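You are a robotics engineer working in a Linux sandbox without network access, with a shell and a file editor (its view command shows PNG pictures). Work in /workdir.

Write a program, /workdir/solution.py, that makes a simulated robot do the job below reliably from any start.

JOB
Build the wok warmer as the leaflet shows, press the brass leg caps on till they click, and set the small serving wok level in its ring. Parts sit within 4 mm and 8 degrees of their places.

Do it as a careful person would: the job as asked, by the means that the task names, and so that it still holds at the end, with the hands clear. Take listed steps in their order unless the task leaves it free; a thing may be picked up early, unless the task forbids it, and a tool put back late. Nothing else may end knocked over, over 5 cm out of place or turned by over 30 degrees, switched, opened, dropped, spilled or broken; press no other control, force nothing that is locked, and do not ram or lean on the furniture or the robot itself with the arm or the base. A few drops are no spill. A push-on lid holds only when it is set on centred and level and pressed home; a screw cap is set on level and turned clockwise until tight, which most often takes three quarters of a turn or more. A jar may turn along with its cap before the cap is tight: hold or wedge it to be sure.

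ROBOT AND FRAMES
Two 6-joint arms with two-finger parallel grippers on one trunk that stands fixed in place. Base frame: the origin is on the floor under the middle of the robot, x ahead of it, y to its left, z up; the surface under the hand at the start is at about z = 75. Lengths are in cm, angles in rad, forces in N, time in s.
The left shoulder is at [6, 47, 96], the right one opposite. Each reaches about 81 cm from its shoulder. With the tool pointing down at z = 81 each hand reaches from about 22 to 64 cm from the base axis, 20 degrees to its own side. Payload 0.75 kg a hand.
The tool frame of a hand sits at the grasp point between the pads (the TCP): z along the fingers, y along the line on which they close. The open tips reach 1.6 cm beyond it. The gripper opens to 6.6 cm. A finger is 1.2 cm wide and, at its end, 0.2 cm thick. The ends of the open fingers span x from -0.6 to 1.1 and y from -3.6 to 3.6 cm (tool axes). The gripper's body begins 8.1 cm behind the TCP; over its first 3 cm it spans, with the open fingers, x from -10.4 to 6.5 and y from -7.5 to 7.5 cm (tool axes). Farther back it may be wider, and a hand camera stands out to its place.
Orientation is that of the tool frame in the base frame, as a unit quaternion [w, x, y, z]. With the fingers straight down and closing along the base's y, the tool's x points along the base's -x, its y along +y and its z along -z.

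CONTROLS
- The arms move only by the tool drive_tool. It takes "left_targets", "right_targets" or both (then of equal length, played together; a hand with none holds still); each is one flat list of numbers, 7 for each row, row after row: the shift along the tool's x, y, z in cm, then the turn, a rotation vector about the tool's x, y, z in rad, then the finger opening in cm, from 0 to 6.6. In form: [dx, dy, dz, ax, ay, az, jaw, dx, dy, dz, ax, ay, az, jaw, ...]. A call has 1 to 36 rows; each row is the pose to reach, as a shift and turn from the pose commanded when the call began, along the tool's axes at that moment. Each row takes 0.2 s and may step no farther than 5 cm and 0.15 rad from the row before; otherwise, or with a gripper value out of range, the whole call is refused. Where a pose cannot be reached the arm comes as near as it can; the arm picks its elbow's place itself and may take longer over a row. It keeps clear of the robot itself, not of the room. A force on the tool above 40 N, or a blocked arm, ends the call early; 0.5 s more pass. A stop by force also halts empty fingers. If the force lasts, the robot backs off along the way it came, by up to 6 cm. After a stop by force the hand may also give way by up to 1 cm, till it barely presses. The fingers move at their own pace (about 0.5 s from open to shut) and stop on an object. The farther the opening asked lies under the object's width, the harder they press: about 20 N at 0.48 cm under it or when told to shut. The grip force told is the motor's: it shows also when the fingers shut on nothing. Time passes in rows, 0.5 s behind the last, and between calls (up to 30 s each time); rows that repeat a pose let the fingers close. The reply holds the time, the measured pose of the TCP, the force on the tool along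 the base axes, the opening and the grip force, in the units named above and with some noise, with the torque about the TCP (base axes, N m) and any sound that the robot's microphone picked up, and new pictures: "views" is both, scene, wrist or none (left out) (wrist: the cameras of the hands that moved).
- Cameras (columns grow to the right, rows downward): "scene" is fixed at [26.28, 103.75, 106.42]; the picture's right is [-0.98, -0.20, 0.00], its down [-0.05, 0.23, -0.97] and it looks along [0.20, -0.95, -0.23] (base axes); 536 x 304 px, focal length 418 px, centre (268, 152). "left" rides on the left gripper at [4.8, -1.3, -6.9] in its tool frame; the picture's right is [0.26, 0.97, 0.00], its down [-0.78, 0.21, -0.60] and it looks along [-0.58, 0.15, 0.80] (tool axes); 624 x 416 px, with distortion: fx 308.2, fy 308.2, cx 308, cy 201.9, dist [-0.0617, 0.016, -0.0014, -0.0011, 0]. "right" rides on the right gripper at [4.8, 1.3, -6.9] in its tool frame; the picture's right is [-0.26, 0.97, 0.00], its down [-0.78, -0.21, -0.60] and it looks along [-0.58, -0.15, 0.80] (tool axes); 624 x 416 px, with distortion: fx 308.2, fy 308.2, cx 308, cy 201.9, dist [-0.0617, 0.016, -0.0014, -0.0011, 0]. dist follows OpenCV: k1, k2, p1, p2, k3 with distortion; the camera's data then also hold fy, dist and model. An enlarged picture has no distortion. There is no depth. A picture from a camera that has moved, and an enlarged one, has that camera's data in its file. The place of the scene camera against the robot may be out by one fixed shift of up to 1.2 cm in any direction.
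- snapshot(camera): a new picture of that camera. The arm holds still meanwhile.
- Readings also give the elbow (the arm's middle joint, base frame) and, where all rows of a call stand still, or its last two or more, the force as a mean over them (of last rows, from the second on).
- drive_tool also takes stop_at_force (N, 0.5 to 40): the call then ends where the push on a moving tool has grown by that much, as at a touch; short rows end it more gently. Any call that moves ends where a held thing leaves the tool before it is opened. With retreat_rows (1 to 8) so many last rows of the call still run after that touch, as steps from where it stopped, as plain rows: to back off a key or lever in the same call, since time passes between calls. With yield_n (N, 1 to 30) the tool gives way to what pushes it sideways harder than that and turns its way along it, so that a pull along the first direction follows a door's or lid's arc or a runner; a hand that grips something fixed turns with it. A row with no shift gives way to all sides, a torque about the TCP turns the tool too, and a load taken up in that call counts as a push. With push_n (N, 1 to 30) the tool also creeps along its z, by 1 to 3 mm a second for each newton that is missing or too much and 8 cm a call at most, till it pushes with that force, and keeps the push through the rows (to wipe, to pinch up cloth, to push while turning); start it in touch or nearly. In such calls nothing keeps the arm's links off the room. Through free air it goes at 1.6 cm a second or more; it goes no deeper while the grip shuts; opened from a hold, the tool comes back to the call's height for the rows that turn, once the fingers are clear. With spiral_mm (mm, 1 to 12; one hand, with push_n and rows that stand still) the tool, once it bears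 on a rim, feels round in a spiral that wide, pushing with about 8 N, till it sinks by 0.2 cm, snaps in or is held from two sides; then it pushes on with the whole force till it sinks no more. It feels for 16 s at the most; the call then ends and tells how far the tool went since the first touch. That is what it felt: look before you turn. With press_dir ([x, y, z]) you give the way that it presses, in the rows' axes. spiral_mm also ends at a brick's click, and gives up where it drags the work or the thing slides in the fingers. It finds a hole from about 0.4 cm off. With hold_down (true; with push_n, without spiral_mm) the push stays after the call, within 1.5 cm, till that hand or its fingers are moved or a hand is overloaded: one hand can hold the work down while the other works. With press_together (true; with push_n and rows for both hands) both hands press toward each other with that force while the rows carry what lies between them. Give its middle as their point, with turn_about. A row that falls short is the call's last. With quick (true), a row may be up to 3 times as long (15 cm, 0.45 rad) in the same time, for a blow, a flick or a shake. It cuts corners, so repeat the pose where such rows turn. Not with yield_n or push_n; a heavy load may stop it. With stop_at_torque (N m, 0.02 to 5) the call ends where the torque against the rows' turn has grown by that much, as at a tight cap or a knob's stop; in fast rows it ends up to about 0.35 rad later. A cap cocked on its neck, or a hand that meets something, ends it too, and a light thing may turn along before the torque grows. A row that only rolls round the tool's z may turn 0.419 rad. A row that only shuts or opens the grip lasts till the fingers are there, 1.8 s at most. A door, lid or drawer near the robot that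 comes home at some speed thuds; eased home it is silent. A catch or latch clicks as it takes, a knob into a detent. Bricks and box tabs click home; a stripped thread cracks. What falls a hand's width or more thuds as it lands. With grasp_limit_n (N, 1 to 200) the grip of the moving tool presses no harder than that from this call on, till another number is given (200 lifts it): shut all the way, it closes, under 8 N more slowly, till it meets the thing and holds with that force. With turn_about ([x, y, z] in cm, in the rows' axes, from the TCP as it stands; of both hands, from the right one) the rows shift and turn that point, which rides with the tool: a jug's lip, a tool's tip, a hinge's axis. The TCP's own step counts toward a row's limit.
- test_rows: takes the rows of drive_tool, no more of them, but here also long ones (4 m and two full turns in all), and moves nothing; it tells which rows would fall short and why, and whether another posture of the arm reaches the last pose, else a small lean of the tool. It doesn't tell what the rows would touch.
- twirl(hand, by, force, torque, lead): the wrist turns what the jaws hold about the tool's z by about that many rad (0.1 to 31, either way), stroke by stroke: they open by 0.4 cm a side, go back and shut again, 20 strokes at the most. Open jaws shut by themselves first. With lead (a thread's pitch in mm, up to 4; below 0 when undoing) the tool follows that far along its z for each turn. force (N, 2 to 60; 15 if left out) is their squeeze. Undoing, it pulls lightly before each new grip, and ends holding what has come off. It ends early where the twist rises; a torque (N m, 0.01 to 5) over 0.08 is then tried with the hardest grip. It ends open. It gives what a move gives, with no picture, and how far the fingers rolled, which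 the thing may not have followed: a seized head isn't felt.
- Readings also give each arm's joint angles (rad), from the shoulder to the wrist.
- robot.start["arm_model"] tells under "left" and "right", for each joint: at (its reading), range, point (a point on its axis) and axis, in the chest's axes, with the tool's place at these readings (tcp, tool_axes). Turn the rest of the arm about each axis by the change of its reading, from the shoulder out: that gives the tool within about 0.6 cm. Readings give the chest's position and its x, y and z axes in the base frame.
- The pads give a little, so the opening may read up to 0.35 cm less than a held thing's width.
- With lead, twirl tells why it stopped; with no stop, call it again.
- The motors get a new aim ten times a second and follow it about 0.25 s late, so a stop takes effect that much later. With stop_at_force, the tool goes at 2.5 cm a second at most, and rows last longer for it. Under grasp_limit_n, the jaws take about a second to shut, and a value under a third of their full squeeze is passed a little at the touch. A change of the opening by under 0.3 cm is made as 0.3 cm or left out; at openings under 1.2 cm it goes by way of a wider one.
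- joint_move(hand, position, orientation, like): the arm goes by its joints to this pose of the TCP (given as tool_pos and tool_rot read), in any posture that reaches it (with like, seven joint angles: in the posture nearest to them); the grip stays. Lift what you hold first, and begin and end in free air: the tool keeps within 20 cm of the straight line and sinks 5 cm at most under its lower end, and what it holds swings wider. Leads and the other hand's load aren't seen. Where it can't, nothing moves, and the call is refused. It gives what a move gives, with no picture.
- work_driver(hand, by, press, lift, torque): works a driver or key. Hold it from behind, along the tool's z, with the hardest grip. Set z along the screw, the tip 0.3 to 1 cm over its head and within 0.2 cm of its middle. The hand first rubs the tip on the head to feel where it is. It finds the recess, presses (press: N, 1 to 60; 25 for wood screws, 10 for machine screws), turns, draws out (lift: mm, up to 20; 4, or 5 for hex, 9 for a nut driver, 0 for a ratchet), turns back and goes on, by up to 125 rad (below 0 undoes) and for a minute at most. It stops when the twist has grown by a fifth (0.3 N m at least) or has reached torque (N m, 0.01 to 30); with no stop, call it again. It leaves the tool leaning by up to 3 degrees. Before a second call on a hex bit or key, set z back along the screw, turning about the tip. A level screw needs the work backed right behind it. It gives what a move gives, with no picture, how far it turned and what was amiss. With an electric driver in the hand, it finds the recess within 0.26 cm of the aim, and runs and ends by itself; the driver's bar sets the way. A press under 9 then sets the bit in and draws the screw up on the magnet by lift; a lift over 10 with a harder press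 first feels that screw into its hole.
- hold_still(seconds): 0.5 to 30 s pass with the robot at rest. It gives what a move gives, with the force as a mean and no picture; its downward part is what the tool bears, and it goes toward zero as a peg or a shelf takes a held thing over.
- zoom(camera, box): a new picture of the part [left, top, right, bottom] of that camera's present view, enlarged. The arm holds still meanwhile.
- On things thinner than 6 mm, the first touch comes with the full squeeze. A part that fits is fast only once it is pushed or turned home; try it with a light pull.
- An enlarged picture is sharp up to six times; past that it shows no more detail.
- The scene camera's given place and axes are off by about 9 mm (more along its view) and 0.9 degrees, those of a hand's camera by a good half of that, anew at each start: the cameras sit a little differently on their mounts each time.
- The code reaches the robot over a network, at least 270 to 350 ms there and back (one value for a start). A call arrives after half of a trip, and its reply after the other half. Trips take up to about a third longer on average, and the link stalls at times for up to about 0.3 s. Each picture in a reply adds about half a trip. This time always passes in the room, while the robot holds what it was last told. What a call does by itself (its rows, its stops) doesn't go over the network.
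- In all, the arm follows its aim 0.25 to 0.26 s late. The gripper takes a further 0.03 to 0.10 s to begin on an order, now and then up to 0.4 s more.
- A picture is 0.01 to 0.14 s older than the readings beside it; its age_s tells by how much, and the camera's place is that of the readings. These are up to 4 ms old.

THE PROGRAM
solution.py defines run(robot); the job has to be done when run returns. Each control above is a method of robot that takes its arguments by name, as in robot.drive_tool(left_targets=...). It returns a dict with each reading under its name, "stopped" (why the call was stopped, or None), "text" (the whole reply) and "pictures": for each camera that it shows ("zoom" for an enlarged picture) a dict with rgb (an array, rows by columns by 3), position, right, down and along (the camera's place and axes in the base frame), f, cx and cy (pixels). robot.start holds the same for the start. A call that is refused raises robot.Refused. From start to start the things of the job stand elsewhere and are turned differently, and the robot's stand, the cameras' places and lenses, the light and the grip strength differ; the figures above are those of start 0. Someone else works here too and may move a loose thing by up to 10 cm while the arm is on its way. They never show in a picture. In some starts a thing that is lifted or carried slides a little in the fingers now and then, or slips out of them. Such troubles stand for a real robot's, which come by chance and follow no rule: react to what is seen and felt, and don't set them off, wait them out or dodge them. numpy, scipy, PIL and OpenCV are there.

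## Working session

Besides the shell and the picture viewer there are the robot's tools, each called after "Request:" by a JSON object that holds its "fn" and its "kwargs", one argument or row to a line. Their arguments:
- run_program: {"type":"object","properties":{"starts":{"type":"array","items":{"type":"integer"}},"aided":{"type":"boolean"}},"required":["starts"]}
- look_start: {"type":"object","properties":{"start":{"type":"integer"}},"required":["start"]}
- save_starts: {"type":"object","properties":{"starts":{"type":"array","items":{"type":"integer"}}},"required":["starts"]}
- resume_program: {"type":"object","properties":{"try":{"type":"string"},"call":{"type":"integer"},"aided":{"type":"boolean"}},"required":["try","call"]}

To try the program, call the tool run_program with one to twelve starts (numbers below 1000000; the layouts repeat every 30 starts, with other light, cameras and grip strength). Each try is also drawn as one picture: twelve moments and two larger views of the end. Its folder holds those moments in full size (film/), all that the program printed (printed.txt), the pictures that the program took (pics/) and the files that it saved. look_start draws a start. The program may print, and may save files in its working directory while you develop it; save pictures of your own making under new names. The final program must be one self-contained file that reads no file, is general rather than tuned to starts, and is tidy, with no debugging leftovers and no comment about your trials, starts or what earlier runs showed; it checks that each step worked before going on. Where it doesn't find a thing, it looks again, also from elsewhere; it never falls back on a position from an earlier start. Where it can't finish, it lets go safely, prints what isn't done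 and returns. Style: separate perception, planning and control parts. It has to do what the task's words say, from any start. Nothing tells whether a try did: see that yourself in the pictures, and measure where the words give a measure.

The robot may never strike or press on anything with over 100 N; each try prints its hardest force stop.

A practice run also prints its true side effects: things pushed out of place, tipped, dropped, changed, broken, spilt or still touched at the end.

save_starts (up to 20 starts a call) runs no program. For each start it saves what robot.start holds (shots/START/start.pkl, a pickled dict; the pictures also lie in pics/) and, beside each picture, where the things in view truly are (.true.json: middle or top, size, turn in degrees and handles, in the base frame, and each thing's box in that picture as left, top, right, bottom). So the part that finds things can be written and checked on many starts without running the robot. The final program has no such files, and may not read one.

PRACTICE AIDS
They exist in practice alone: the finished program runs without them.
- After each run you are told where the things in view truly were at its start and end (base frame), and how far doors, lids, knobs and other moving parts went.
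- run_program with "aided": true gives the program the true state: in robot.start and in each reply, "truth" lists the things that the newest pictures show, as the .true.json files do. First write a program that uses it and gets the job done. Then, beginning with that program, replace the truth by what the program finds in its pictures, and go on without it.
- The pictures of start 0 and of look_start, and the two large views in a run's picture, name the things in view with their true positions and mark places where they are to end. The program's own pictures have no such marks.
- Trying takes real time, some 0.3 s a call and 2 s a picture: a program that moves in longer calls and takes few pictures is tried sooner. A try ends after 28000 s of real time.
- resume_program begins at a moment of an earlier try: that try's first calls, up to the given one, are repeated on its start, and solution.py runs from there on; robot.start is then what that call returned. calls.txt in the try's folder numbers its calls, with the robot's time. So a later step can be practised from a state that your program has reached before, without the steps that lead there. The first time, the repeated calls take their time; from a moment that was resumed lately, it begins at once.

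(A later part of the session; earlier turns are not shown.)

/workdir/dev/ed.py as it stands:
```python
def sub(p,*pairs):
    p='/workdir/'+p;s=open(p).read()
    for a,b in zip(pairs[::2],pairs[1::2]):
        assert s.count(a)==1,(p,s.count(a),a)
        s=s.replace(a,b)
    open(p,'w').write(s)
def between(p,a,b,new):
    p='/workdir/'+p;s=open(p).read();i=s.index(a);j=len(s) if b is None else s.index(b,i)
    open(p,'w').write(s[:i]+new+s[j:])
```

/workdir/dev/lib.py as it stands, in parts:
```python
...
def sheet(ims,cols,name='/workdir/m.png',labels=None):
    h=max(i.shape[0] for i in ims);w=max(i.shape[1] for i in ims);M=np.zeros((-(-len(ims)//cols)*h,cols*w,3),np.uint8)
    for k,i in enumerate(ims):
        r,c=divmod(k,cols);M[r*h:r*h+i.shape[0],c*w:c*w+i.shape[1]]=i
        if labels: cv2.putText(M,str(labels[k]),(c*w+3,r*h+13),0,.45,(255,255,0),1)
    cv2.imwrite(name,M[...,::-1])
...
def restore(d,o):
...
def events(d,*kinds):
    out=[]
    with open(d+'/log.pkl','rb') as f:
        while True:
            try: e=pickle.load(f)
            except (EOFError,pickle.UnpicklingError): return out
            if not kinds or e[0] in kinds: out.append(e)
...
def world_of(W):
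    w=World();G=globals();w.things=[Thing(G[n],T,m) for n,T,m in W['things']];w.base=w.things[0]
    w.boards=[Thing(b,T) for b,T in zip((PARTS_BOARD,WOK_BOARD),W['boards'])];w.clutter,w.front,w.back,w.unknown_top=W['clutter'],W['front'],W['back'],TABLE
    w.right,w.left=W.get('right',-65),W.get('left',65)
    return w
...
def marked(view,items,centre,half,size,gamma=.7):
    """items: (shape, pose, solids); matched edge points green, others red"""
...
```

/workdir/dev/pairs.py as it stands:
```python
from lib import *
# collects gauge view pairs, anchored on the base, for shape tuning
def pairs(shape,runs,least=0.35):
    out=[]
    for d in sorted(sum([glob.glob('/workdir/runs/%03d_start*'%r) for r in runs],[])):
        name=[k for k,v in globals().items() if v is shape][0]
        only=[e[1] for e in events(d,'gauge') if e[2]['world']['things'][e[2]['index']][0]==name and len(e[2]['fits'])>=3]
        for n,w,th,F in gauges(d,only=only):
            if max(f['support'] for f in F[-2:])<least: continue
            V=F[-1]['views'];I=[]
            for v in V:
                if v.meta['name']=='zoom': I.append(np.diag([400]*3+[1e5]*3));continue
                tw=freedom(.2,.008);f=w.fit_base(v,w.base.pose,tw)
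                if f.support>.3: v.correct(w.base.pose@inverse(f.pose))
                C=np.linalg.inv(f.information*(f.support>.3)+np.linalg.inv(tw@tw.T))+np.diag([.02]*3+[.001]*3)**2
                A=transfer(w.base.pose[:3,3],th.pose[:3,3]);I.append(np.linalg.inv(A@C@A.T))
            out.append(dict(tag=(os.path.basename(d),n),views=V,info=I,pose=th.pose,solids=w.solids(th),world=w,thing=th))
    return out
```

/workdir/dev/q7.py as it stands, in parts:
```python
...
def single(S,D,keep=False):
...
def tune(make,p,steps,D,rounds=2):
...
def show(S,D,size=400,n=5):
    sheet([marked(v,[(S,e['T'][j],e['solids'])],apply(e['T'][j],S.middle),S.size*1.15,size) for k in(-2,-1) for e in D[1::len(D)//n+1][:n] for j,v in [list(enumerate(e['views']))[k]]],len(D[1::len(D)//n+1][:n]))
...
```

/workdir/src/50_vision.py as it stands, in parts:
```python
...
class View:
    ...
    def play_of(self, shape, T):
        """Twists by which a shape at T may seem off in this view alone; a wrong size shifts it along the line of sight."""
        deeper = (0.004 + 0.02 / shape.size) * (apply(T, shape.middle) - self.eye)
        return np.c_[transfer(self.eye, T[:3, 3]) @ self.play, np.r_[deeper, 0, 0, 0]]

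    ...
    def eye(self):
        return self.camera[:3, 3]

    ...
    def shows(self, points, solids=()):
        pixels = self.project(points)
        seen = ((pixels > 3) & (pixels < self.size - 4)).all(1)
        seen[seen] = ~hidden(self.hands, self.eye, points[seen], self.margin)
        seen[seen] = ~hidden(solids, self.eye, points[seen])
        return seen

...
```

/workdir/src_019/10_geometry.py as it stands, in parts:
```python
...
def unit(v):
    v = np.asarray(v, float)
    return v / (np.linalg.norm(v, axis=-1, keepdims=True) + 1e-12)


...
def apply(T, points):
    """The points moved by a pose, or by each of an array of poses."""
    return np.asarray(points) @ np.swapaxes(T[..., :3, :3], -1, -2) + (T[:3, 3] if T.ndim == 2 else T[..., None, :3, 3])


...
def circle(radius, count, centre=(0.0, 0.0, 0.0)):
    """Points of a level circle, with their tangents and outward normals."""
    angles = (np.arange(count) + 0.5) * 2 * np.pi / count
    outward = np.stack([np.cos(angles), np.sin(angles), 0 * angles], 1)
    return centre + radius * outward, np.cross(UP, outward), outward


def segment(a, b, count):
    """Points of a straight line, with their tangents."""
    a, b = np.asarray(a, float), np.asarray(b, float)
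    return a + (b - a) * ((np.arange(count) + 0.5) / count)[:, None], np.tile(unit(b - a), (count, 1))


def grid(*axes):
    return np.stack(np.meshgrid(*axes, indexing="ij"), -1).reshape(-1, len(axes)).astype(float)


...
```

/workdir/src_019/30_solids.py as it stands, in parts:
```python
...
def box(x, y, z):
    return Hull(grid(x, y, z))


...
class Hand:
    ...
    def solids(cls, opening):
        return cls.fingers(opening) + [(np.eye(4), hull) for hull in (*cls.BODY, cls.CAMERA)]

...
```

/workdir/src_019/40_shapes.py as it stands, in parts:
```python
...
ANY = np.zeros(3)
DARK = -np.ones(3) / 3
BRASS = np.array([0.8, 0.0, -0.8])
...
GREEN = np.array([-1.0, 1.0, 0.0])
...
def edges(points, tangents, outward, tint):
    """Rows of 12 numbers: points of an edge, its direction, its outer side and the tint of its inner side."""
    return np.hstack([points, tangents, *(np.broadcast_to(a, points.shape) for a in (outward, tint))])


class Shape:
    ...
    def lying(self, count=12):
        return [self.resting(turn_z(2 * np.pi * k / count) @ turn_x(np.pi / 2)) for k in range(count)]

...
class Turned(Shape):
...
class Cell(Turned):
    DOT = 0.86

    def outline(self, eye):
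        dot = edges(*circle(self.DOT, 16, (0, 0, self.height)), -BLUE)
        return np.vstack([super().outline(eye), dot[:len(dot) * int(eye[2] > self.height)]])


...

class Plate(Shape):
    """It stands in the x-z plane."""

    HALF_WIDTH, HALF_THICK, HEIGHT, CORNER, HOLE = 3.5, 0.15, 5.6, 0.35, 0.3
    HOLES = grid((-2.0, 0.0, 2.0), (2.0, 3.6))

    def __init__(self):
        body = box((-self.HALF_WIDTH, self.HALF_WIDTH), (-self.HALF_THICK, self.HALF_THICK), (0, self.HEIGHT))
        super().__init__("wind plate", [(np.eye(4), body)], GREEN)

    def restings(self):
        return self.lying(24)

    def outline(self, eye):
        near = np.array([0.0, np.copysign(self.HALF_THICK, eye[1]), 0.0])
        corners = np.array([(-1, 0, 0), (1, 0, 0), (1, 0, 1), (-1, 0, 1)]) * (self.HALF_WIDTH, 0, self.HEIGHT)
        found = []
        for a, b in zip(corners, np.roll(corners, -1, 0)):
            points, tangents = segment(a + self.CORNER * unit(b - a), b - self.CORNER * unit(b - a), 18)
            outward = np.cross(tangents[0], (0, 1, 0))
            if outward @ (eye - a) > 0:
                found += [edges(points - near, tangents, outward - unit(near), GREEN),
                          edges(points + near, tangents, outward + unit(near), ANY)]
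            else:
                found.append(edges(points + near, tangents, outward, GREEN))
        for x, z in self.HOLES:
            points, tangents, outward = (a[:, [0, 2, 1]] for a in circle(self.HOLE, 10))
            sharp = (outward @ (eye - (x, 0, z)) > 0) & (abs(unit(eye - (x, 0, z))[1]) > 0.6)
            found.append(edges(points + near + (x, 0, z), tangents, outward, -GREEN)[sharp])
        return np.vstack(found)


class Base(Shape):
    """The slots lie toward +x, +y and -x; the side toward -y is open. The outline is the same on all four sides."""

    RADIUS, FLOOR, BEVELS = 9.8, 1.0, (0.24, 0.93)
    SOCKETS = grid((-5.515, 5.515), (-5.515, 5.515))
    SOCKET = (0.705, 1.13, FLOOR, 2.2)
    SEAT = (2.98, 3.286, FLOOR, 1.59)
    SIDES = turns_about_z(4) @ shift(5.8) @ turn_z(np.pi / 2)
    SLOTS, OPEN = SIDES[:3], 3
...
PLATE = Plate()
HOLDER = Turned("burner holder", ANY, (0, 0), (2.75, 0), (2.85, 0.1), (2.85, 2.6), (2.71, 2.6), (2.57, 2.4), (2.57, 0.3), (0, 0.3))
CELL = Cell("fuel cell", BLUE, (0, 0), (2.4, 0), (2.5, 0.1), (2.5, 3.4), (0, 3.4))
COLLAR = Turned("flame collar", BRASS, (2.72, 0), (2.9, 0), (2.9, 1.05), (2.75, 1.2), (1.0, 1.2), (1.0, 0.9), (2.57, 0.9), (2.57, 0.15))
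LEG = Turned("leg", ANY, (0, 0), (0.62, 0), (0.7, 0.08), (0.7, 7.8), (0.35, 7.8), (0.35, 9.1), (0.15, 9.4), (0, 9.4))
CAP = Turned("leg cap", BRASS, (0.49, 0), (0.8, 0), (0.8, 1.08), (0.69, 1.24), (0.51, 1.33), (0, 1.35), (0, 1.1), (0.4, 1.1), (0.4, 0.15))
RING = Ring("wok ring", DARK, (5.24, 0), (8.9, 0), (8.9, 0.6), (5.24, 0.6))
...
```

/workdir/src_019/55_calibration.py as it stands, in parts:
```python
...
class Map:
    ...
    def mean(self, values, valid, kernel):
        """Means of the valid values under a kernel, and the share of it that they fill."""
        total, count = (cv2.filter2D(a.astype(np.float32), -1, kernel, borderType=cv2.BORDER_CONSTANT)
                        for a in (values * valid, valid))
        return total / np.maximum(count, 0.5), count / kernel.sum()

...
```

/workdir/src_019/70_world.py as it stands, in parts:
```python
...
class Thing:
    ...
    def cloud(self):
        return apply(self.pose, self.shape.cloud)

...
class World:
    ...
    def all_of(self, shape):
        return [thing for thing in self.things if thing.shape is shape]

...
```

```bash
cd /workdir/dev; cat > _t.py <<'EOF'
from q7 import *
D=pairs(HOLDER,(17,18,19),.45)[::2];print(len(D))
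def make(r,h,bev,inner,wall,cz,floor): return Turned('h',ANY,(0,0),(r-bev,0),(r,bev),(r,h),(inner,h),(wall,h-cz),(wall,floor),(0,floor))
p=tune(make,dict(r=2.85,h=2.6,bev=.1,inner=2.71,wall=2.57,cz=.2,floor=.3),dict(r=.02,inner=.02,h=.04,bev=.05,wall=.03,cz=.06,floor=.08),D);show(make(**p),D);os.rename('../m.png','../m1.png')
EOF
cat > _u.py <<'EOF'
from q7 import *
D=pairs(COLLAR,(17,18,19),.4);D=D[::len(D)//16+1];print(len(D))
def make(r,low,h,bx,bz,hole,under): return Turned('h',BRASS,(2.72,low),(r,low),(r,h-bz),(r-bx,h),(hole,h),(hole,under),(2.57,under),(2.57,.15+low))
p=tune(make,dict(r=2.9,low=0.,h=1.2,bx=.15,bz=.15,hole=1.,under=.9),dict(r=.03,hole=.02,low=.04,bx=.05,bz=.05,under=.05),D);show(make(**p),D);os.rename('../m.png','../m2.png')
EOF
(python _t.py > /tmp/a.txt &  sleep 8; python _u.py > /tmp/b.txt; wait); cat /tmp/a.txt /tmp/b.txt; python -c "
import cv2,numpy as np
a,b=cv2.imread('../m1.png'),cv2.imread('../m2.png');w=min(a.shape[1],b.shape[1]);cv2.imwrite('../m.png',np.vstack([a[:,:w],b[:,:w]]))"
```

```text
15
start 0.701 [ 0.465 -0.078]
   r [0.681 0.691] -> 2.853 0.702
   inner [0.67  0.701] -> 2.72 0.706
   h [0.692 0.696] -> 2.603 0.705
   bev [0.703 0.696] -> 0.086 0.705
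   wall [0.689 0.676] -> 2.566 0.708
   cz [0.63  0.698] -> 0.223 0.714
   floor [0.693 0.686] -> 0.295 0.714
   r [0.708 0.709] -> 2.853 0.715
   inner [0.714 0.706] -> 2.714 0.716
   h [0.709 0.712] -> 2.606 0.716
   bev [0.713 0.714] -> 0.088 0.715
   wall [0.7   0.692] -> 2.564 0.715
   cz [0.694 0.699] -> 0.225 0.715
   floor [0.703 0.7  ] -> 0.292 0.715
{'r': 2.853, 'h': 2.606, 'bev': 0.088, 'inner': 2.714, 'wall': 2.564, 'cz': 0.225, 'floor': 0.292} (np.float64(0.7146606450436584), array([ 0.435, -0.129]), array([[ 0.088,  1.013],
       [-0.323,  0.273]]))
14
start 0.698 [-1.142 -1.323]
   r [0.698 0.697] -> 2.878 0.700
   hole [0.706 0.68 ] -> 0.981 0.707
   low [0.7   0.705] -> 0.012 0.709
   bx [0.649 0.674] -> 0.156 0.716
   bz [0.688 0.708] -> 0.164 0.717
   under [0.72  0.709] -> 0.844 0.720
   r [0.72  0.718] -> 2.87 0.721
   hole [0.71  0.718] -> 0.985 0.722
   low [0.721 0.715] -> 0.004 0.721
   bx [0.682 0.701] -> 0.161 0.722
   bz [0.715 0.717] -> 0.166 0.722
   under [0.718 0.721] -> 0.857 0.721
{'r': 2.87, 'low': 0.004, 'h': 1.2, 'bx': 0.161, 'bz': 0.166, 'hole': 0.985, 'under': 0.857} (np.float64(0.7215694516096803), array([-1.858, -0.223]), array([[-2.982, -1.334],
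       [-0.353,  0.141]]))
```

View /workdir/m.png

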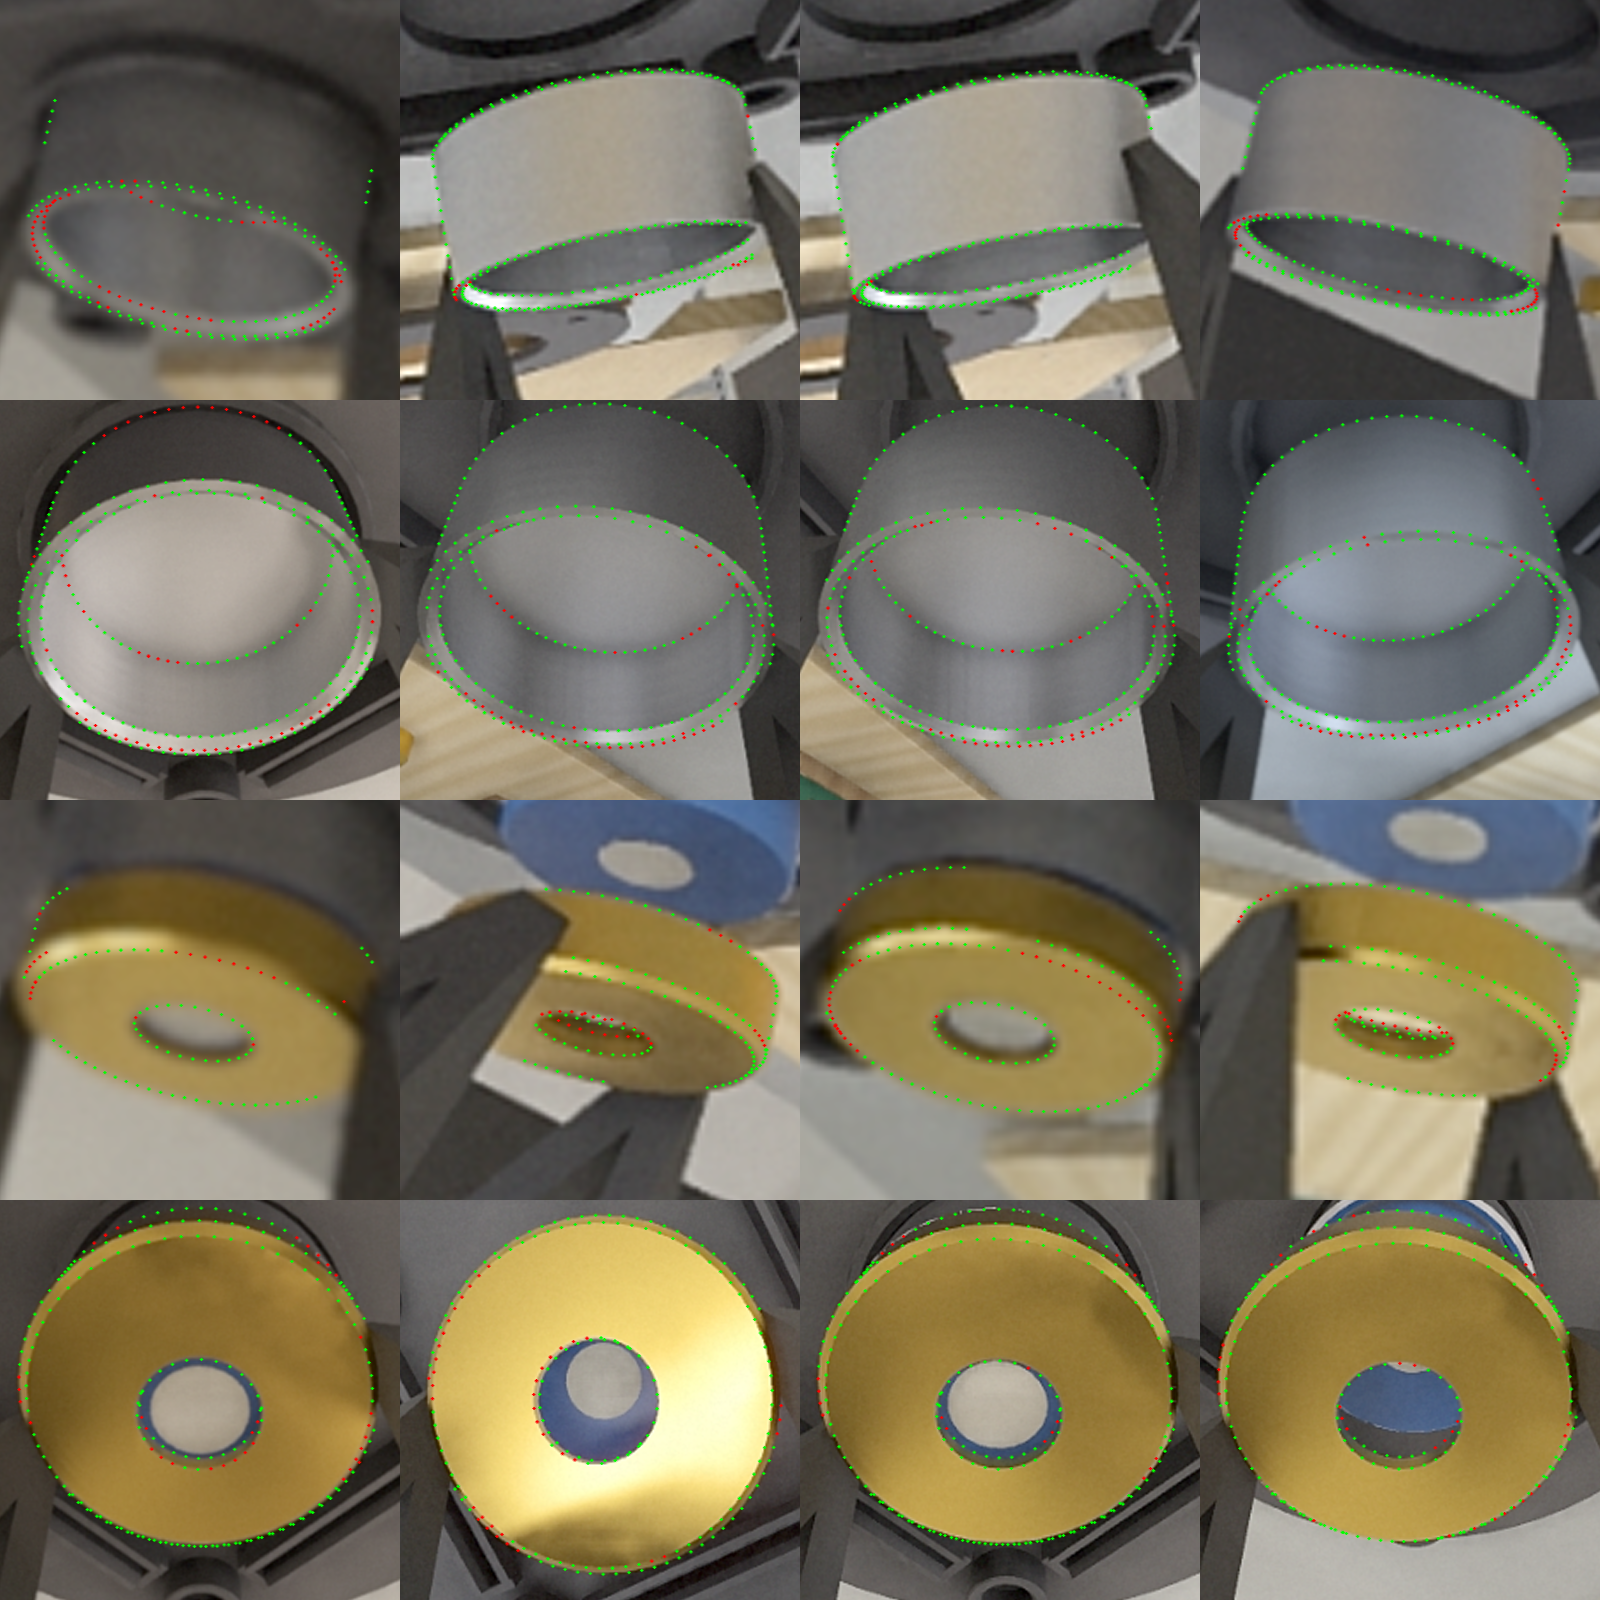

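```bash
cd /workdir/dev; cat > _e.py <<'EOF'
from ed import *
sub('src/40_shapes.py',
'(2.71, 2.6), (2.57, 2.4), (2.57, 0.3), (0, 0.3))','(2.71, 2.6), (2.565, 2.375), (2.565, 0.3), (0, 0.3))',
'(0, 0), (2.4, 0), (2.5, 0.1), (2.5, 3.4), (0, 3.4))','(0, 0), (2.39, 0), (2.47, 0.15), (2.445, 3.4), (0, 3.4))',
'DOT = 0.86','DOT = 0.84',
'(2.72, 0), (2.9, 0), (2.9, 1.05), (2.75, 1.2), (1.0, 1.2), (1.0, 0.9), (2.57, 0.9), (2.57, 0.15))','(2.72, 0), (2.87, 0), (2.87, 1.035), (2.71, 1.2), (0.985, 1.2), (0.985, 0.88), (2.57, 0.88), (2.57, 0.15))')
sub('src/50_vision.py','(0.004 + 0.02 / shape.size)','(0.005 + 0.035 / shape.size)')
EOF
python _e.py; cat > _t.py <<'EOF'
from q7 import *
D=pairs(PLATE,(17,18,19),.35);print(len(D));D=D[::len(D)//20+1]
print(single(PLATE,D,True));show(PLATE,D,500,4)
EOF
python _t.py
```

```text
80
(np.float64(0.49151693547497843), array([ 0.104, -0.   ]), array([[-0.034,  0.646],
       [-0.26 ,  0.243]]))
```

View /workdir/m.png

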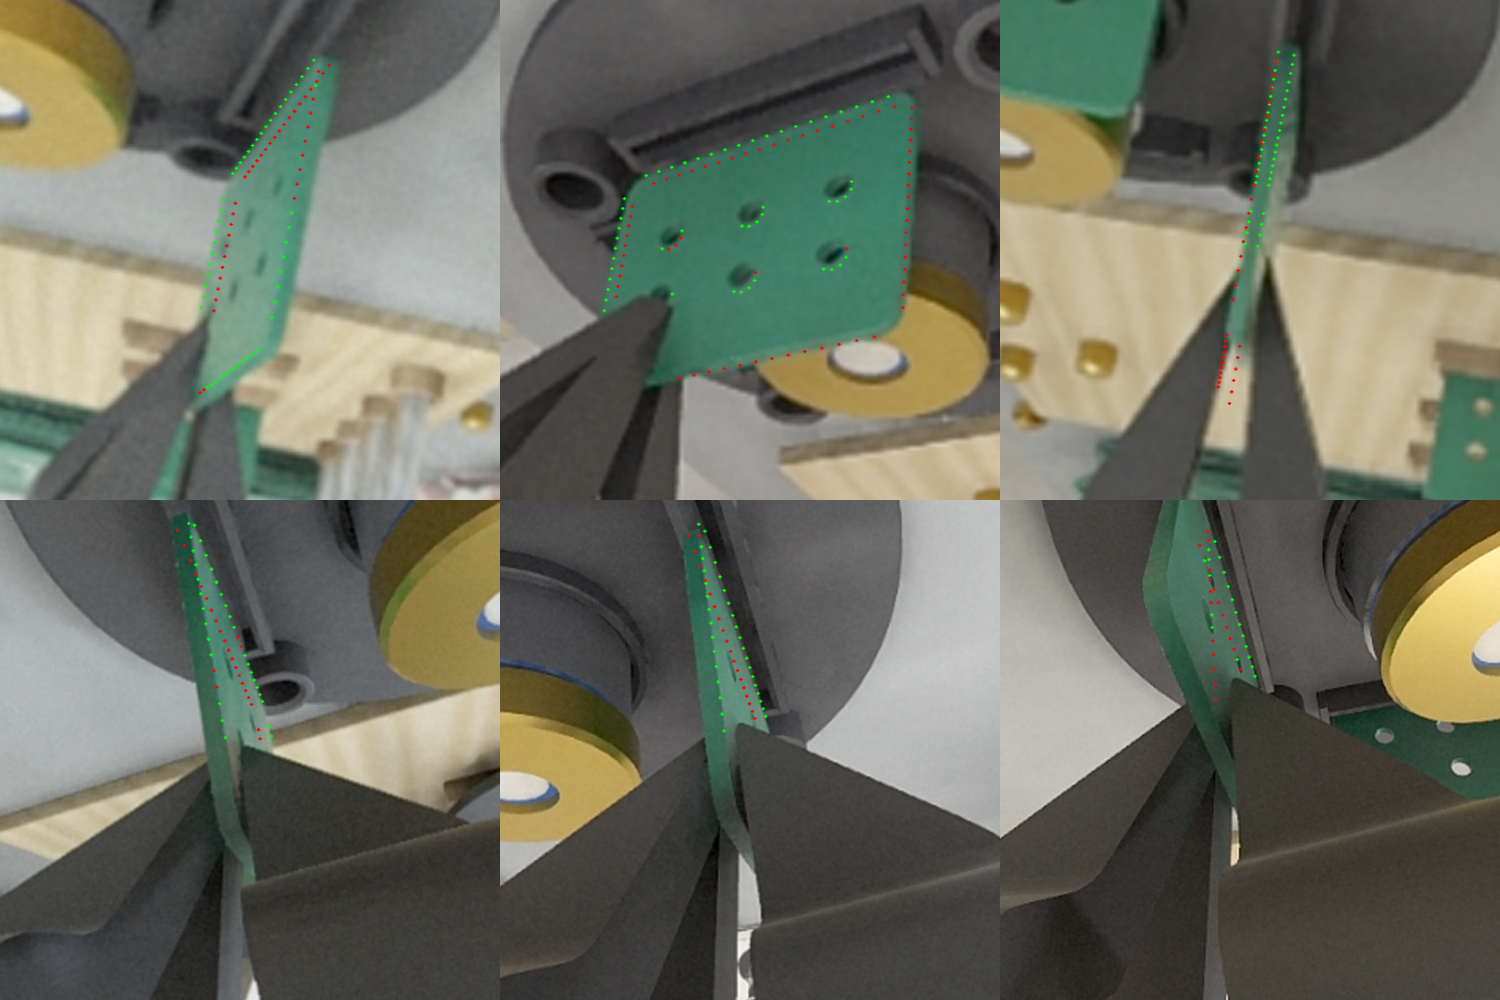

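```bash
cd /workdir/dev; cat > _e.py <<'EOF'
from ed import *
sub('src/40_shapes.py','outward = np.cross(tangents[0], (0, 1, 0))','outward = np.cross((0, 1, 0), tangents[0])')
EOF
python _e.py; cat > _t.py <<'EOF'
from q7 import *
D=pairs(PLATE,(17,18,19),.35);print(len(D));D=D[::len(D)//24+1]
def make(w,h,t,hole,hx,hz):
    s=Plate();s.HALF_WIDTH,s.HEIGHT,s.HALF_THICK,s.HOLE,s.HOLES=w,h,t,hole,grid((-hx,0,hx),(h/2-hz,h/2+hz));return s
single(PLATE,D,True)
p=tune(make,dict(w=3.5,h=5.6,t=.15,hole=.3,hx=2.,hz=.8),dict(w=.03,h=.05,t=.02,hole=.03,hx=.04,hz=.04),D);show(make(**p),D,500,4)
EOF
python _t.py
```

```text
80
start 0.715 [0.39  0.226]
   w [0.714 0.717] -> 3.545 0.716
   h [0.725 0.72 ] -> 5.55 0.725
   t [0.684 0.675] -> 0.149 0.727
   hole [0.732 0.729] -> 0.27 0.732
   hx [0.73  0.731] -> 2.003 0.731
   hz [0.731 0.734] -> 0.84 0.734
   w [0.736 0.736] -> 3.526 0.736
   h [0.731 0.731] -> 5.55 0.736
   t [0.709 0.711] -> 0.149 0.736
   hole [0.73  0.732] -> 0.27 0.736
   hx [0.731 0.731] -> 2.003 0.736
   hz [0.732 0.729] -> 0.84 0.736
{'w': 3.526, 'h': 5.55, 't': 0.149, 'hole': 0.27, 'hx': 2.003, 'hz': 0.84} (np.float64(0.7319242163168265), array([0.607, 0.185]), array([[-0.368,  1.958],
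       [-2.034,  1.679]]))
```

View /workdir/m.png

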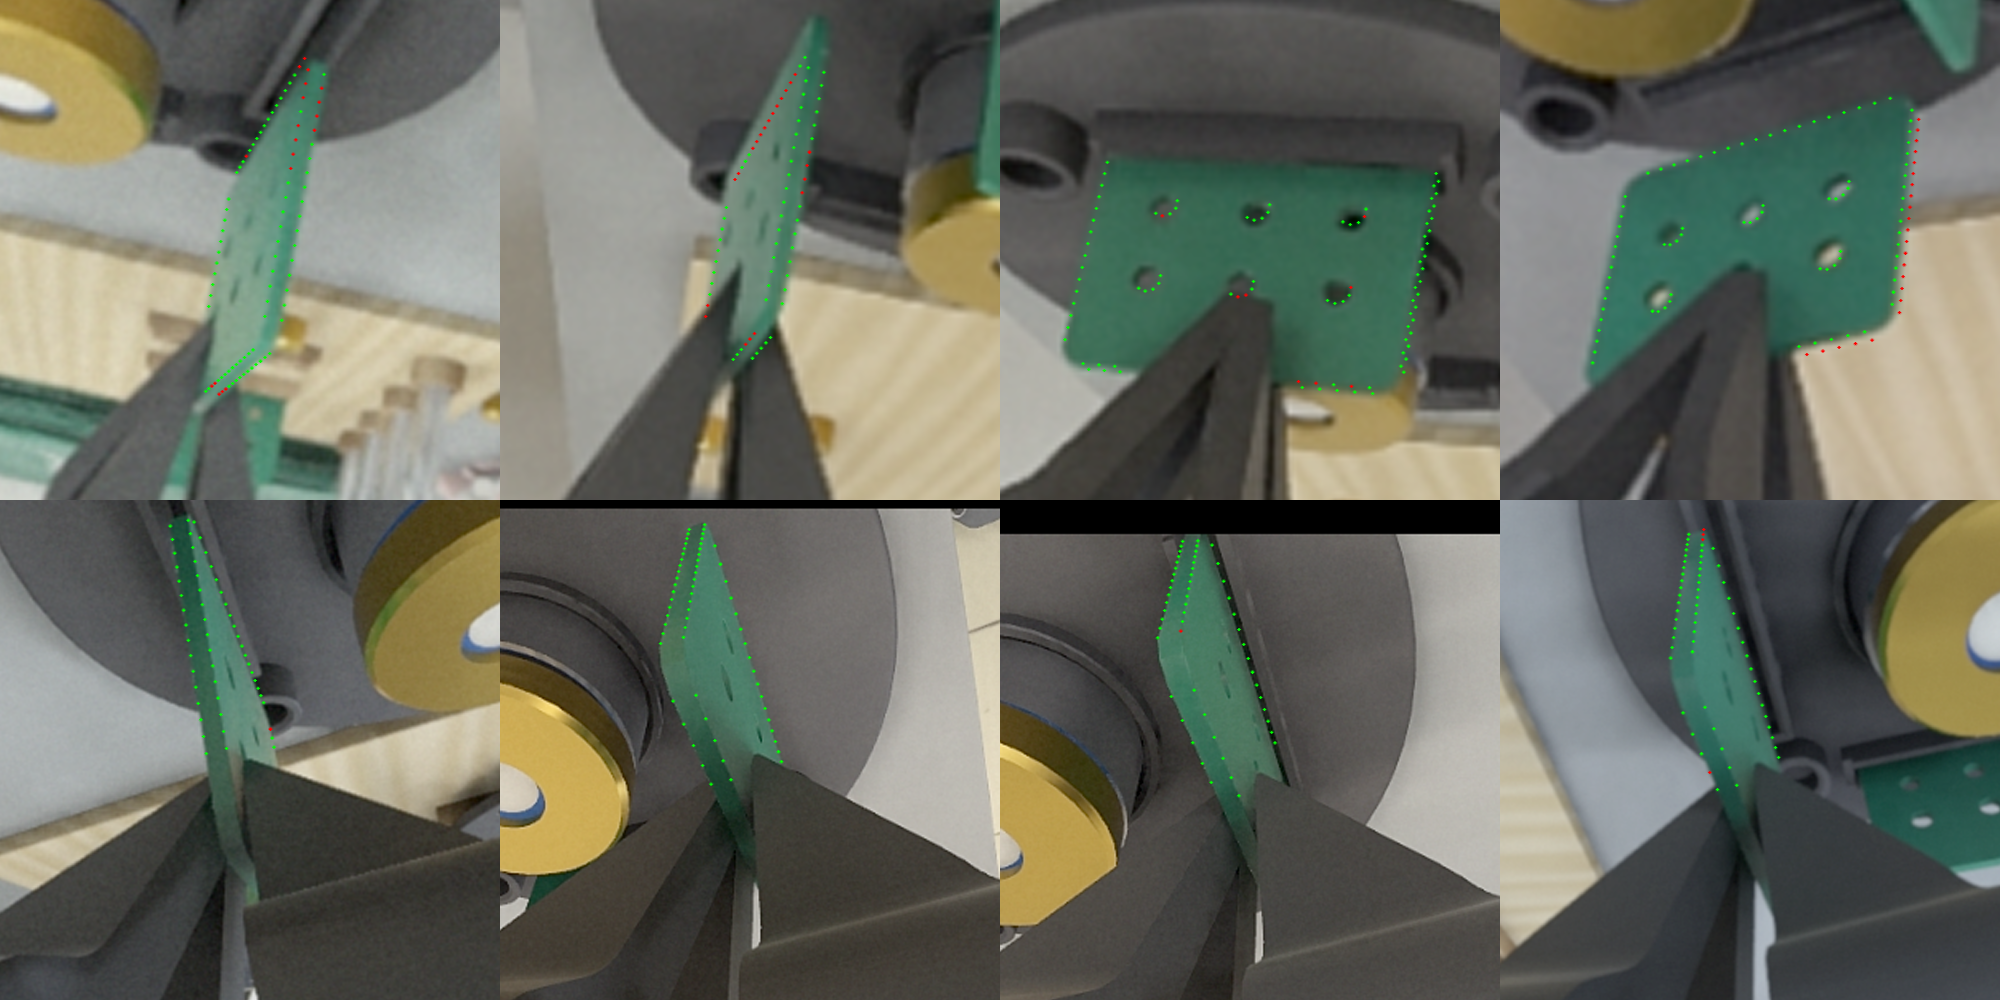

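```bash
cd /workdir/dev; cat > _e.py <<'EOF'
from ed import *
between('src/40_shapes.py','class Plate(Shape):','class Base(Shape):','''class Plate(Shape):
    """It stands in the x-z plane."""

    HALF_WIDTH, HALF_THICK, HEIGHT, CORNER, HOLE = 3.5, 0.15, 5.6, 0.4, 0.28
    HOLES = grid((-2.0, 0.0, 2.0), (0.0,), (2.0, 3.6))

    def __init__(self):
        body = box((-self.HALF_WIDTH, self.HALF_WIDTH), (-self.HALF_THICK, self.HALF_THICK), (0, self.HEIGHT))
        super().__init__("wind plate", [(np.eye(4), body)], GREEN)
        inner = np.array([self.HALF_WIDTH, 0, self.HEIGHT / 2]) - (self.CORNER, 0, self.CORNER)
        rounded = circle(1, 12)[0][:, [0, 2, 1]]
        anchors, outward = [np.sign(rounded) * inner], [rounded]
        for out, along in (((1, 0, 0), (0, 0, 1)), ((0, 0, 1), (1, 0, 0))):
            for side in (np.array(out), -np.array(out)):
                anchors.append(segment((side - along) * inner, (side + along) * inner, 18)[0])
                outward.append(np.tile(side, (18, 1)))
        self.outward = np.vstack(outward)
        self.border = self.middle + np.vstack(anchors) + self.CORNER * self.outward

    def restings(self):
        return self.lying(24)

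    def outline(self, eye):
        face = np.array([0.0, np.copysign(1, eye[1]), 0.0])
        near, tangents = self.HALF_THICK * face, np.cross(self.outward, face)
        facing = ((eye - self.border) * self.outward).sum(1) > 0
        found = [edges(self.border - near, tangents, self.outward - face, GREEN)[facing],
                 edges(self.border + near, tangents, self.outward + face, ~facing[:, None] * GREEN)]
        for hole in self.HOLES:
            points, tangents, outward = (a[:, [0, 2, 1]] for a in circle(self.HOLE, 10))
            sharp = (outward @ (eye - hole) > 0) & (unit(eye - hole) @ face > 0.6)
            found.append(edges(points + near + hole, tangents, outward, -GREEN)[sharp])
        return np.vstack(found)


''')
EOF
python _e.py; cat > _t.py <<'EOF'
from q7 import *
D=pairs(PLATE,(17,18,19),.35);print(len(D));D=D[1::len(D)//24+1]
def make(c,w,h):
    class P(Plate): CORNER=c;HALF_WIDTH=w;HEIGHT=h;HOLES=grid((-2,0,2),(0,),(h/2-.8,h/2+.8))
    return P()
single(PLATE,D,True)
p=tune(make,dict(c=.4,w=3.5,h=5.6),dict(c=.08,w=.03,h=.05),D)
EOF
cat > _u.py <<'EOF'
from q7 import *
D=pairs(LEG,(17,18,19),.4);print(len(D));D=D[::len(D)//24+1]
def make(r,bev,sh,sb,pin,cone,tip,top): return Turned('h',ANY,(0,0),(r-bev,0),(r,bev),(r,sh-sb),(r-sb,sh),(pin,sh),(pin,cone),(tip,top),(0,top))
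p=tune(make,dict(r=.7,bev=.08,sh=7.8,sb=.03,pin=.35,cone=9.1,tip=.15,top=9.4),dict(r=.02,pin=.02,sh=.06,bev=.06,cone=.08,tip=.04,top=.05),D);show(make(**p),D,500,4)
EOF
(python _t.py > /tmp/a.txt &  sleep 8; python _u.py > /tmp/b.txt; wait); cat /tmp/a.txt /tmp/b.txt
```

```text
80
start 0.714 [0.377 0.008]
   c [0.71  0.717] -> 0.48 0.717
   w [0.716 0.719] -> 3.53 0.719
   h [0.718 0.722] -> 5.65 0.722
   c [0.723 0.73 ] -> 0.53 0.730
   w [0.731 0.73 ] -> 3.511 0.730
   h [0.731 0.728] -> 5.626 0.730
{'c': 0.53, 'w': 3.511, 'h': 5.626} (np.float64(0.7306104351604527), array([-0.078,  0.016]), array([[-0.567,  1.261],
       [-1.486,  1.52 ]]))
20
start 0.668 [-0.223  0.758]
   r [0.639 0.661] -> 0.706 0.671
   pin [0.696 0.658] -> 0.33 0.696
   sh [0.68  0.682] -> 7.801 0.696
   bev [0.699 0.693] -> -0.01 0.698
   cone [0.701 0.669] -> 9.051 0.701
   tip [0.658 0.706] -> 0.175 0.709
   top [0.694 0.697] -> 9.403 0.709
   r [0.702 0.701] -> 0.706 0.709
   pin [0.699 0.714] -> 0.344 0.713
   sh [0.706 0.708] -> 7.805 0.713
   bev [0.713 0.713] -> -0.048 0.713
   cone [0.716 0.709] -> 8.976 0.717
   tip [0.707 0.71 ] -> 0.177 0.716
   top [0.712 0.711] -> 9.401 0.717
{'r': 0.706, 'bev': -0.048, 'sh': 7.805, 'sb': 0.03, 'pin': 0.344, 'cone': 8.976, 'tip': 0.177, 'top': 9.401} (np.float64(0.7159673543813326), array([-0.267,  0.57 ]), array([[-1.341,  0.945],
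       [-0.367,  1.791]]))
```

View /workdir/m.png

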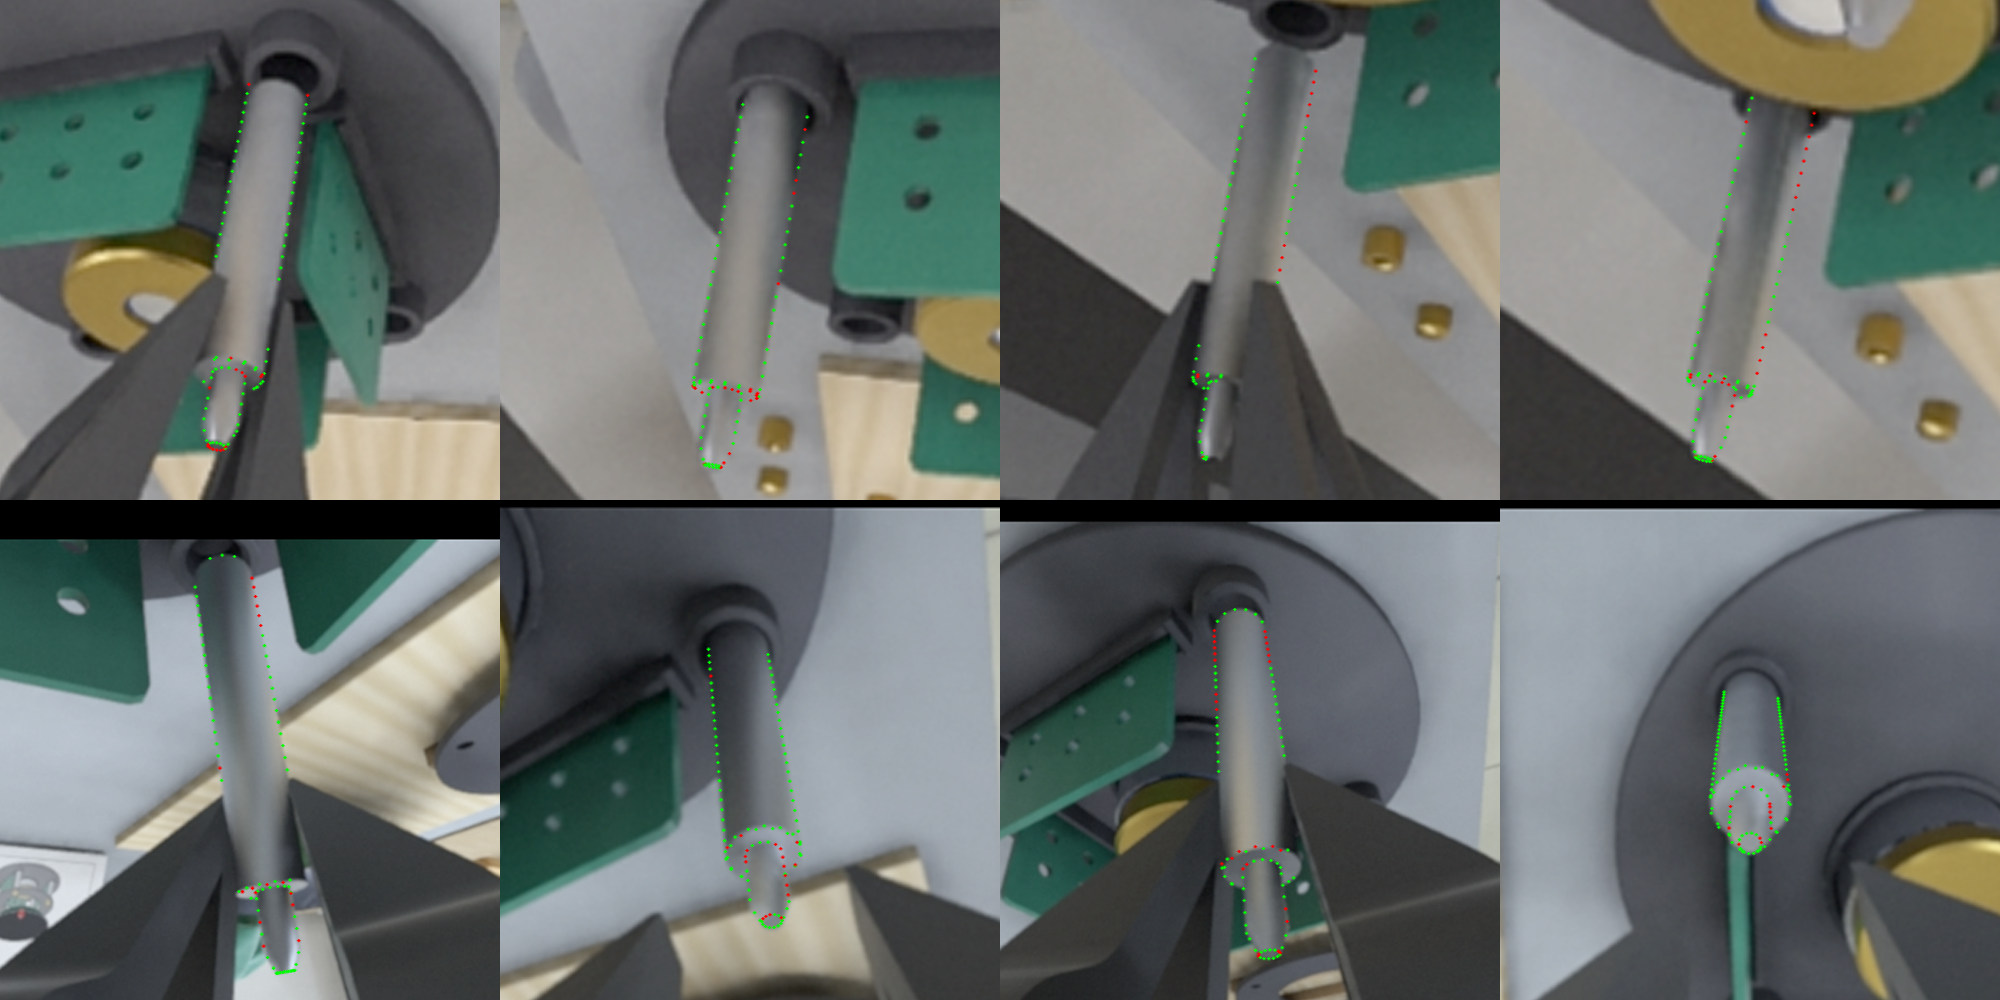

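```bash
cd /workdir/dev; cat > _e.py <<'EOF'
from ed import *
sub('src/40_shapes.py','= 3.5, 0.15, 5.6, 0.4, 0.28','= 3.5, 0.15, 5.6, 0.5, 0.28',
'(0.62, 0), (0.7, 0.08), (0.7, 7.8), (0.35, 7.8), (0.35, 9.1), (0.15, 9.4), (0, 9.4))','(0.58, 0), (0.7, 0.12), (0.7, 7.8), (0.345, 7.8), (0.345, 9.02), (0.18, 9.4), (0, 9.4))')
EOF
python _e.py; cat >> pairs.py <<'EOF'
def surveyed(shape,runs,per=2):
    out=[]
    for d in sorted(sum([glob.glob('/workdir/runs/%03d_start*'%r) for r in runs],[])):
        E=events(d,'look','world');W=[e for e in E if e[0]=='world']
        if not W: continue
        w=world_of(W[0][2]);th=w.all_of(shape)[0];V=[restore(d,e[2]['result']) for e in E if e[0]=='look' and W[0][1]-50<e[1]<=W[0][1] and e[2]['result']['meta']['name']=='left']
        V=sorted(V,key=lambda v:-v.shows(th.cloud[::9]).mean()**2/np.linalg.norm(v.eye-th.centre))[:per]
        out.append(dict(tag=(os.path.basename(d),0),views=V,pose=th.pose,solids=w.solids(th),world=w,thing=th))
    return out
EOF
cat > _t.py <<'EOF'
from q7 import *
D=pairs(RING,(19,),.4)*2+surveyed(RING,(17,18,19));print(len(D))
def make(ro,bo,ri,bi,h,hole,pitch):
    class R(Ring):
        def outline(self, eye):
            holes = [edges(*circle(hole, 14, (x*pitch/7.8, y*pitch/7.8, .6)), ANY) for x, y in Base.SOCKETS]
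            return np.vstack([Turned.outline(self,eye), *holes])
    return R('r',DARK,(ri+bi,.6-h),(ro-bo,.6-h),(ro,.6),(ri,.6))
p=tune(make,dict(ro=8.9,bo=0,ri=5.24,bi=0,h=.5,hole=.42,pitch=7.8),dict(h=.08,ri=.05,bo=.06,bi=.06,hole=.03,pitch=.04),D,3);S=make(**p)
sheet([marked(v,[(S,e['T'][j],e['solids'])],apply(e['T'][j],S.middle),S.size*1.1,660) for e in D[:2]+D[6:7] for j,v in enumerate(e['views'])],3)
EOF
python _t.py | tail -9
```

```text
   pitch [0.801 0.8  ] -> 7.801 0.804
   h [0.804 0.795] -> 0.462 0.806
   ri [0.795 0.799] -> 5.217 0.806
   bo [0.801 0.793] -> -0.023 0.806
   bi [0.806 0.8  ] -> -0.026 0.808
   hole [0.804 0.804] -> 0.423 0.808
   pitch [0.805 0.805] -> 7.801 0.807
{'ro': 8.9, 'bo': -0.023, 'ri': 5.217, 'bi': -0.026, 'h': 0.462, 'hole': 0.423, 'pitch': 7.801} (np.float64(0.808024030882221), array([-0.499, -0.617]), array([[-0.706,  0.063],
       [-1.09 , -0.013]]))
```

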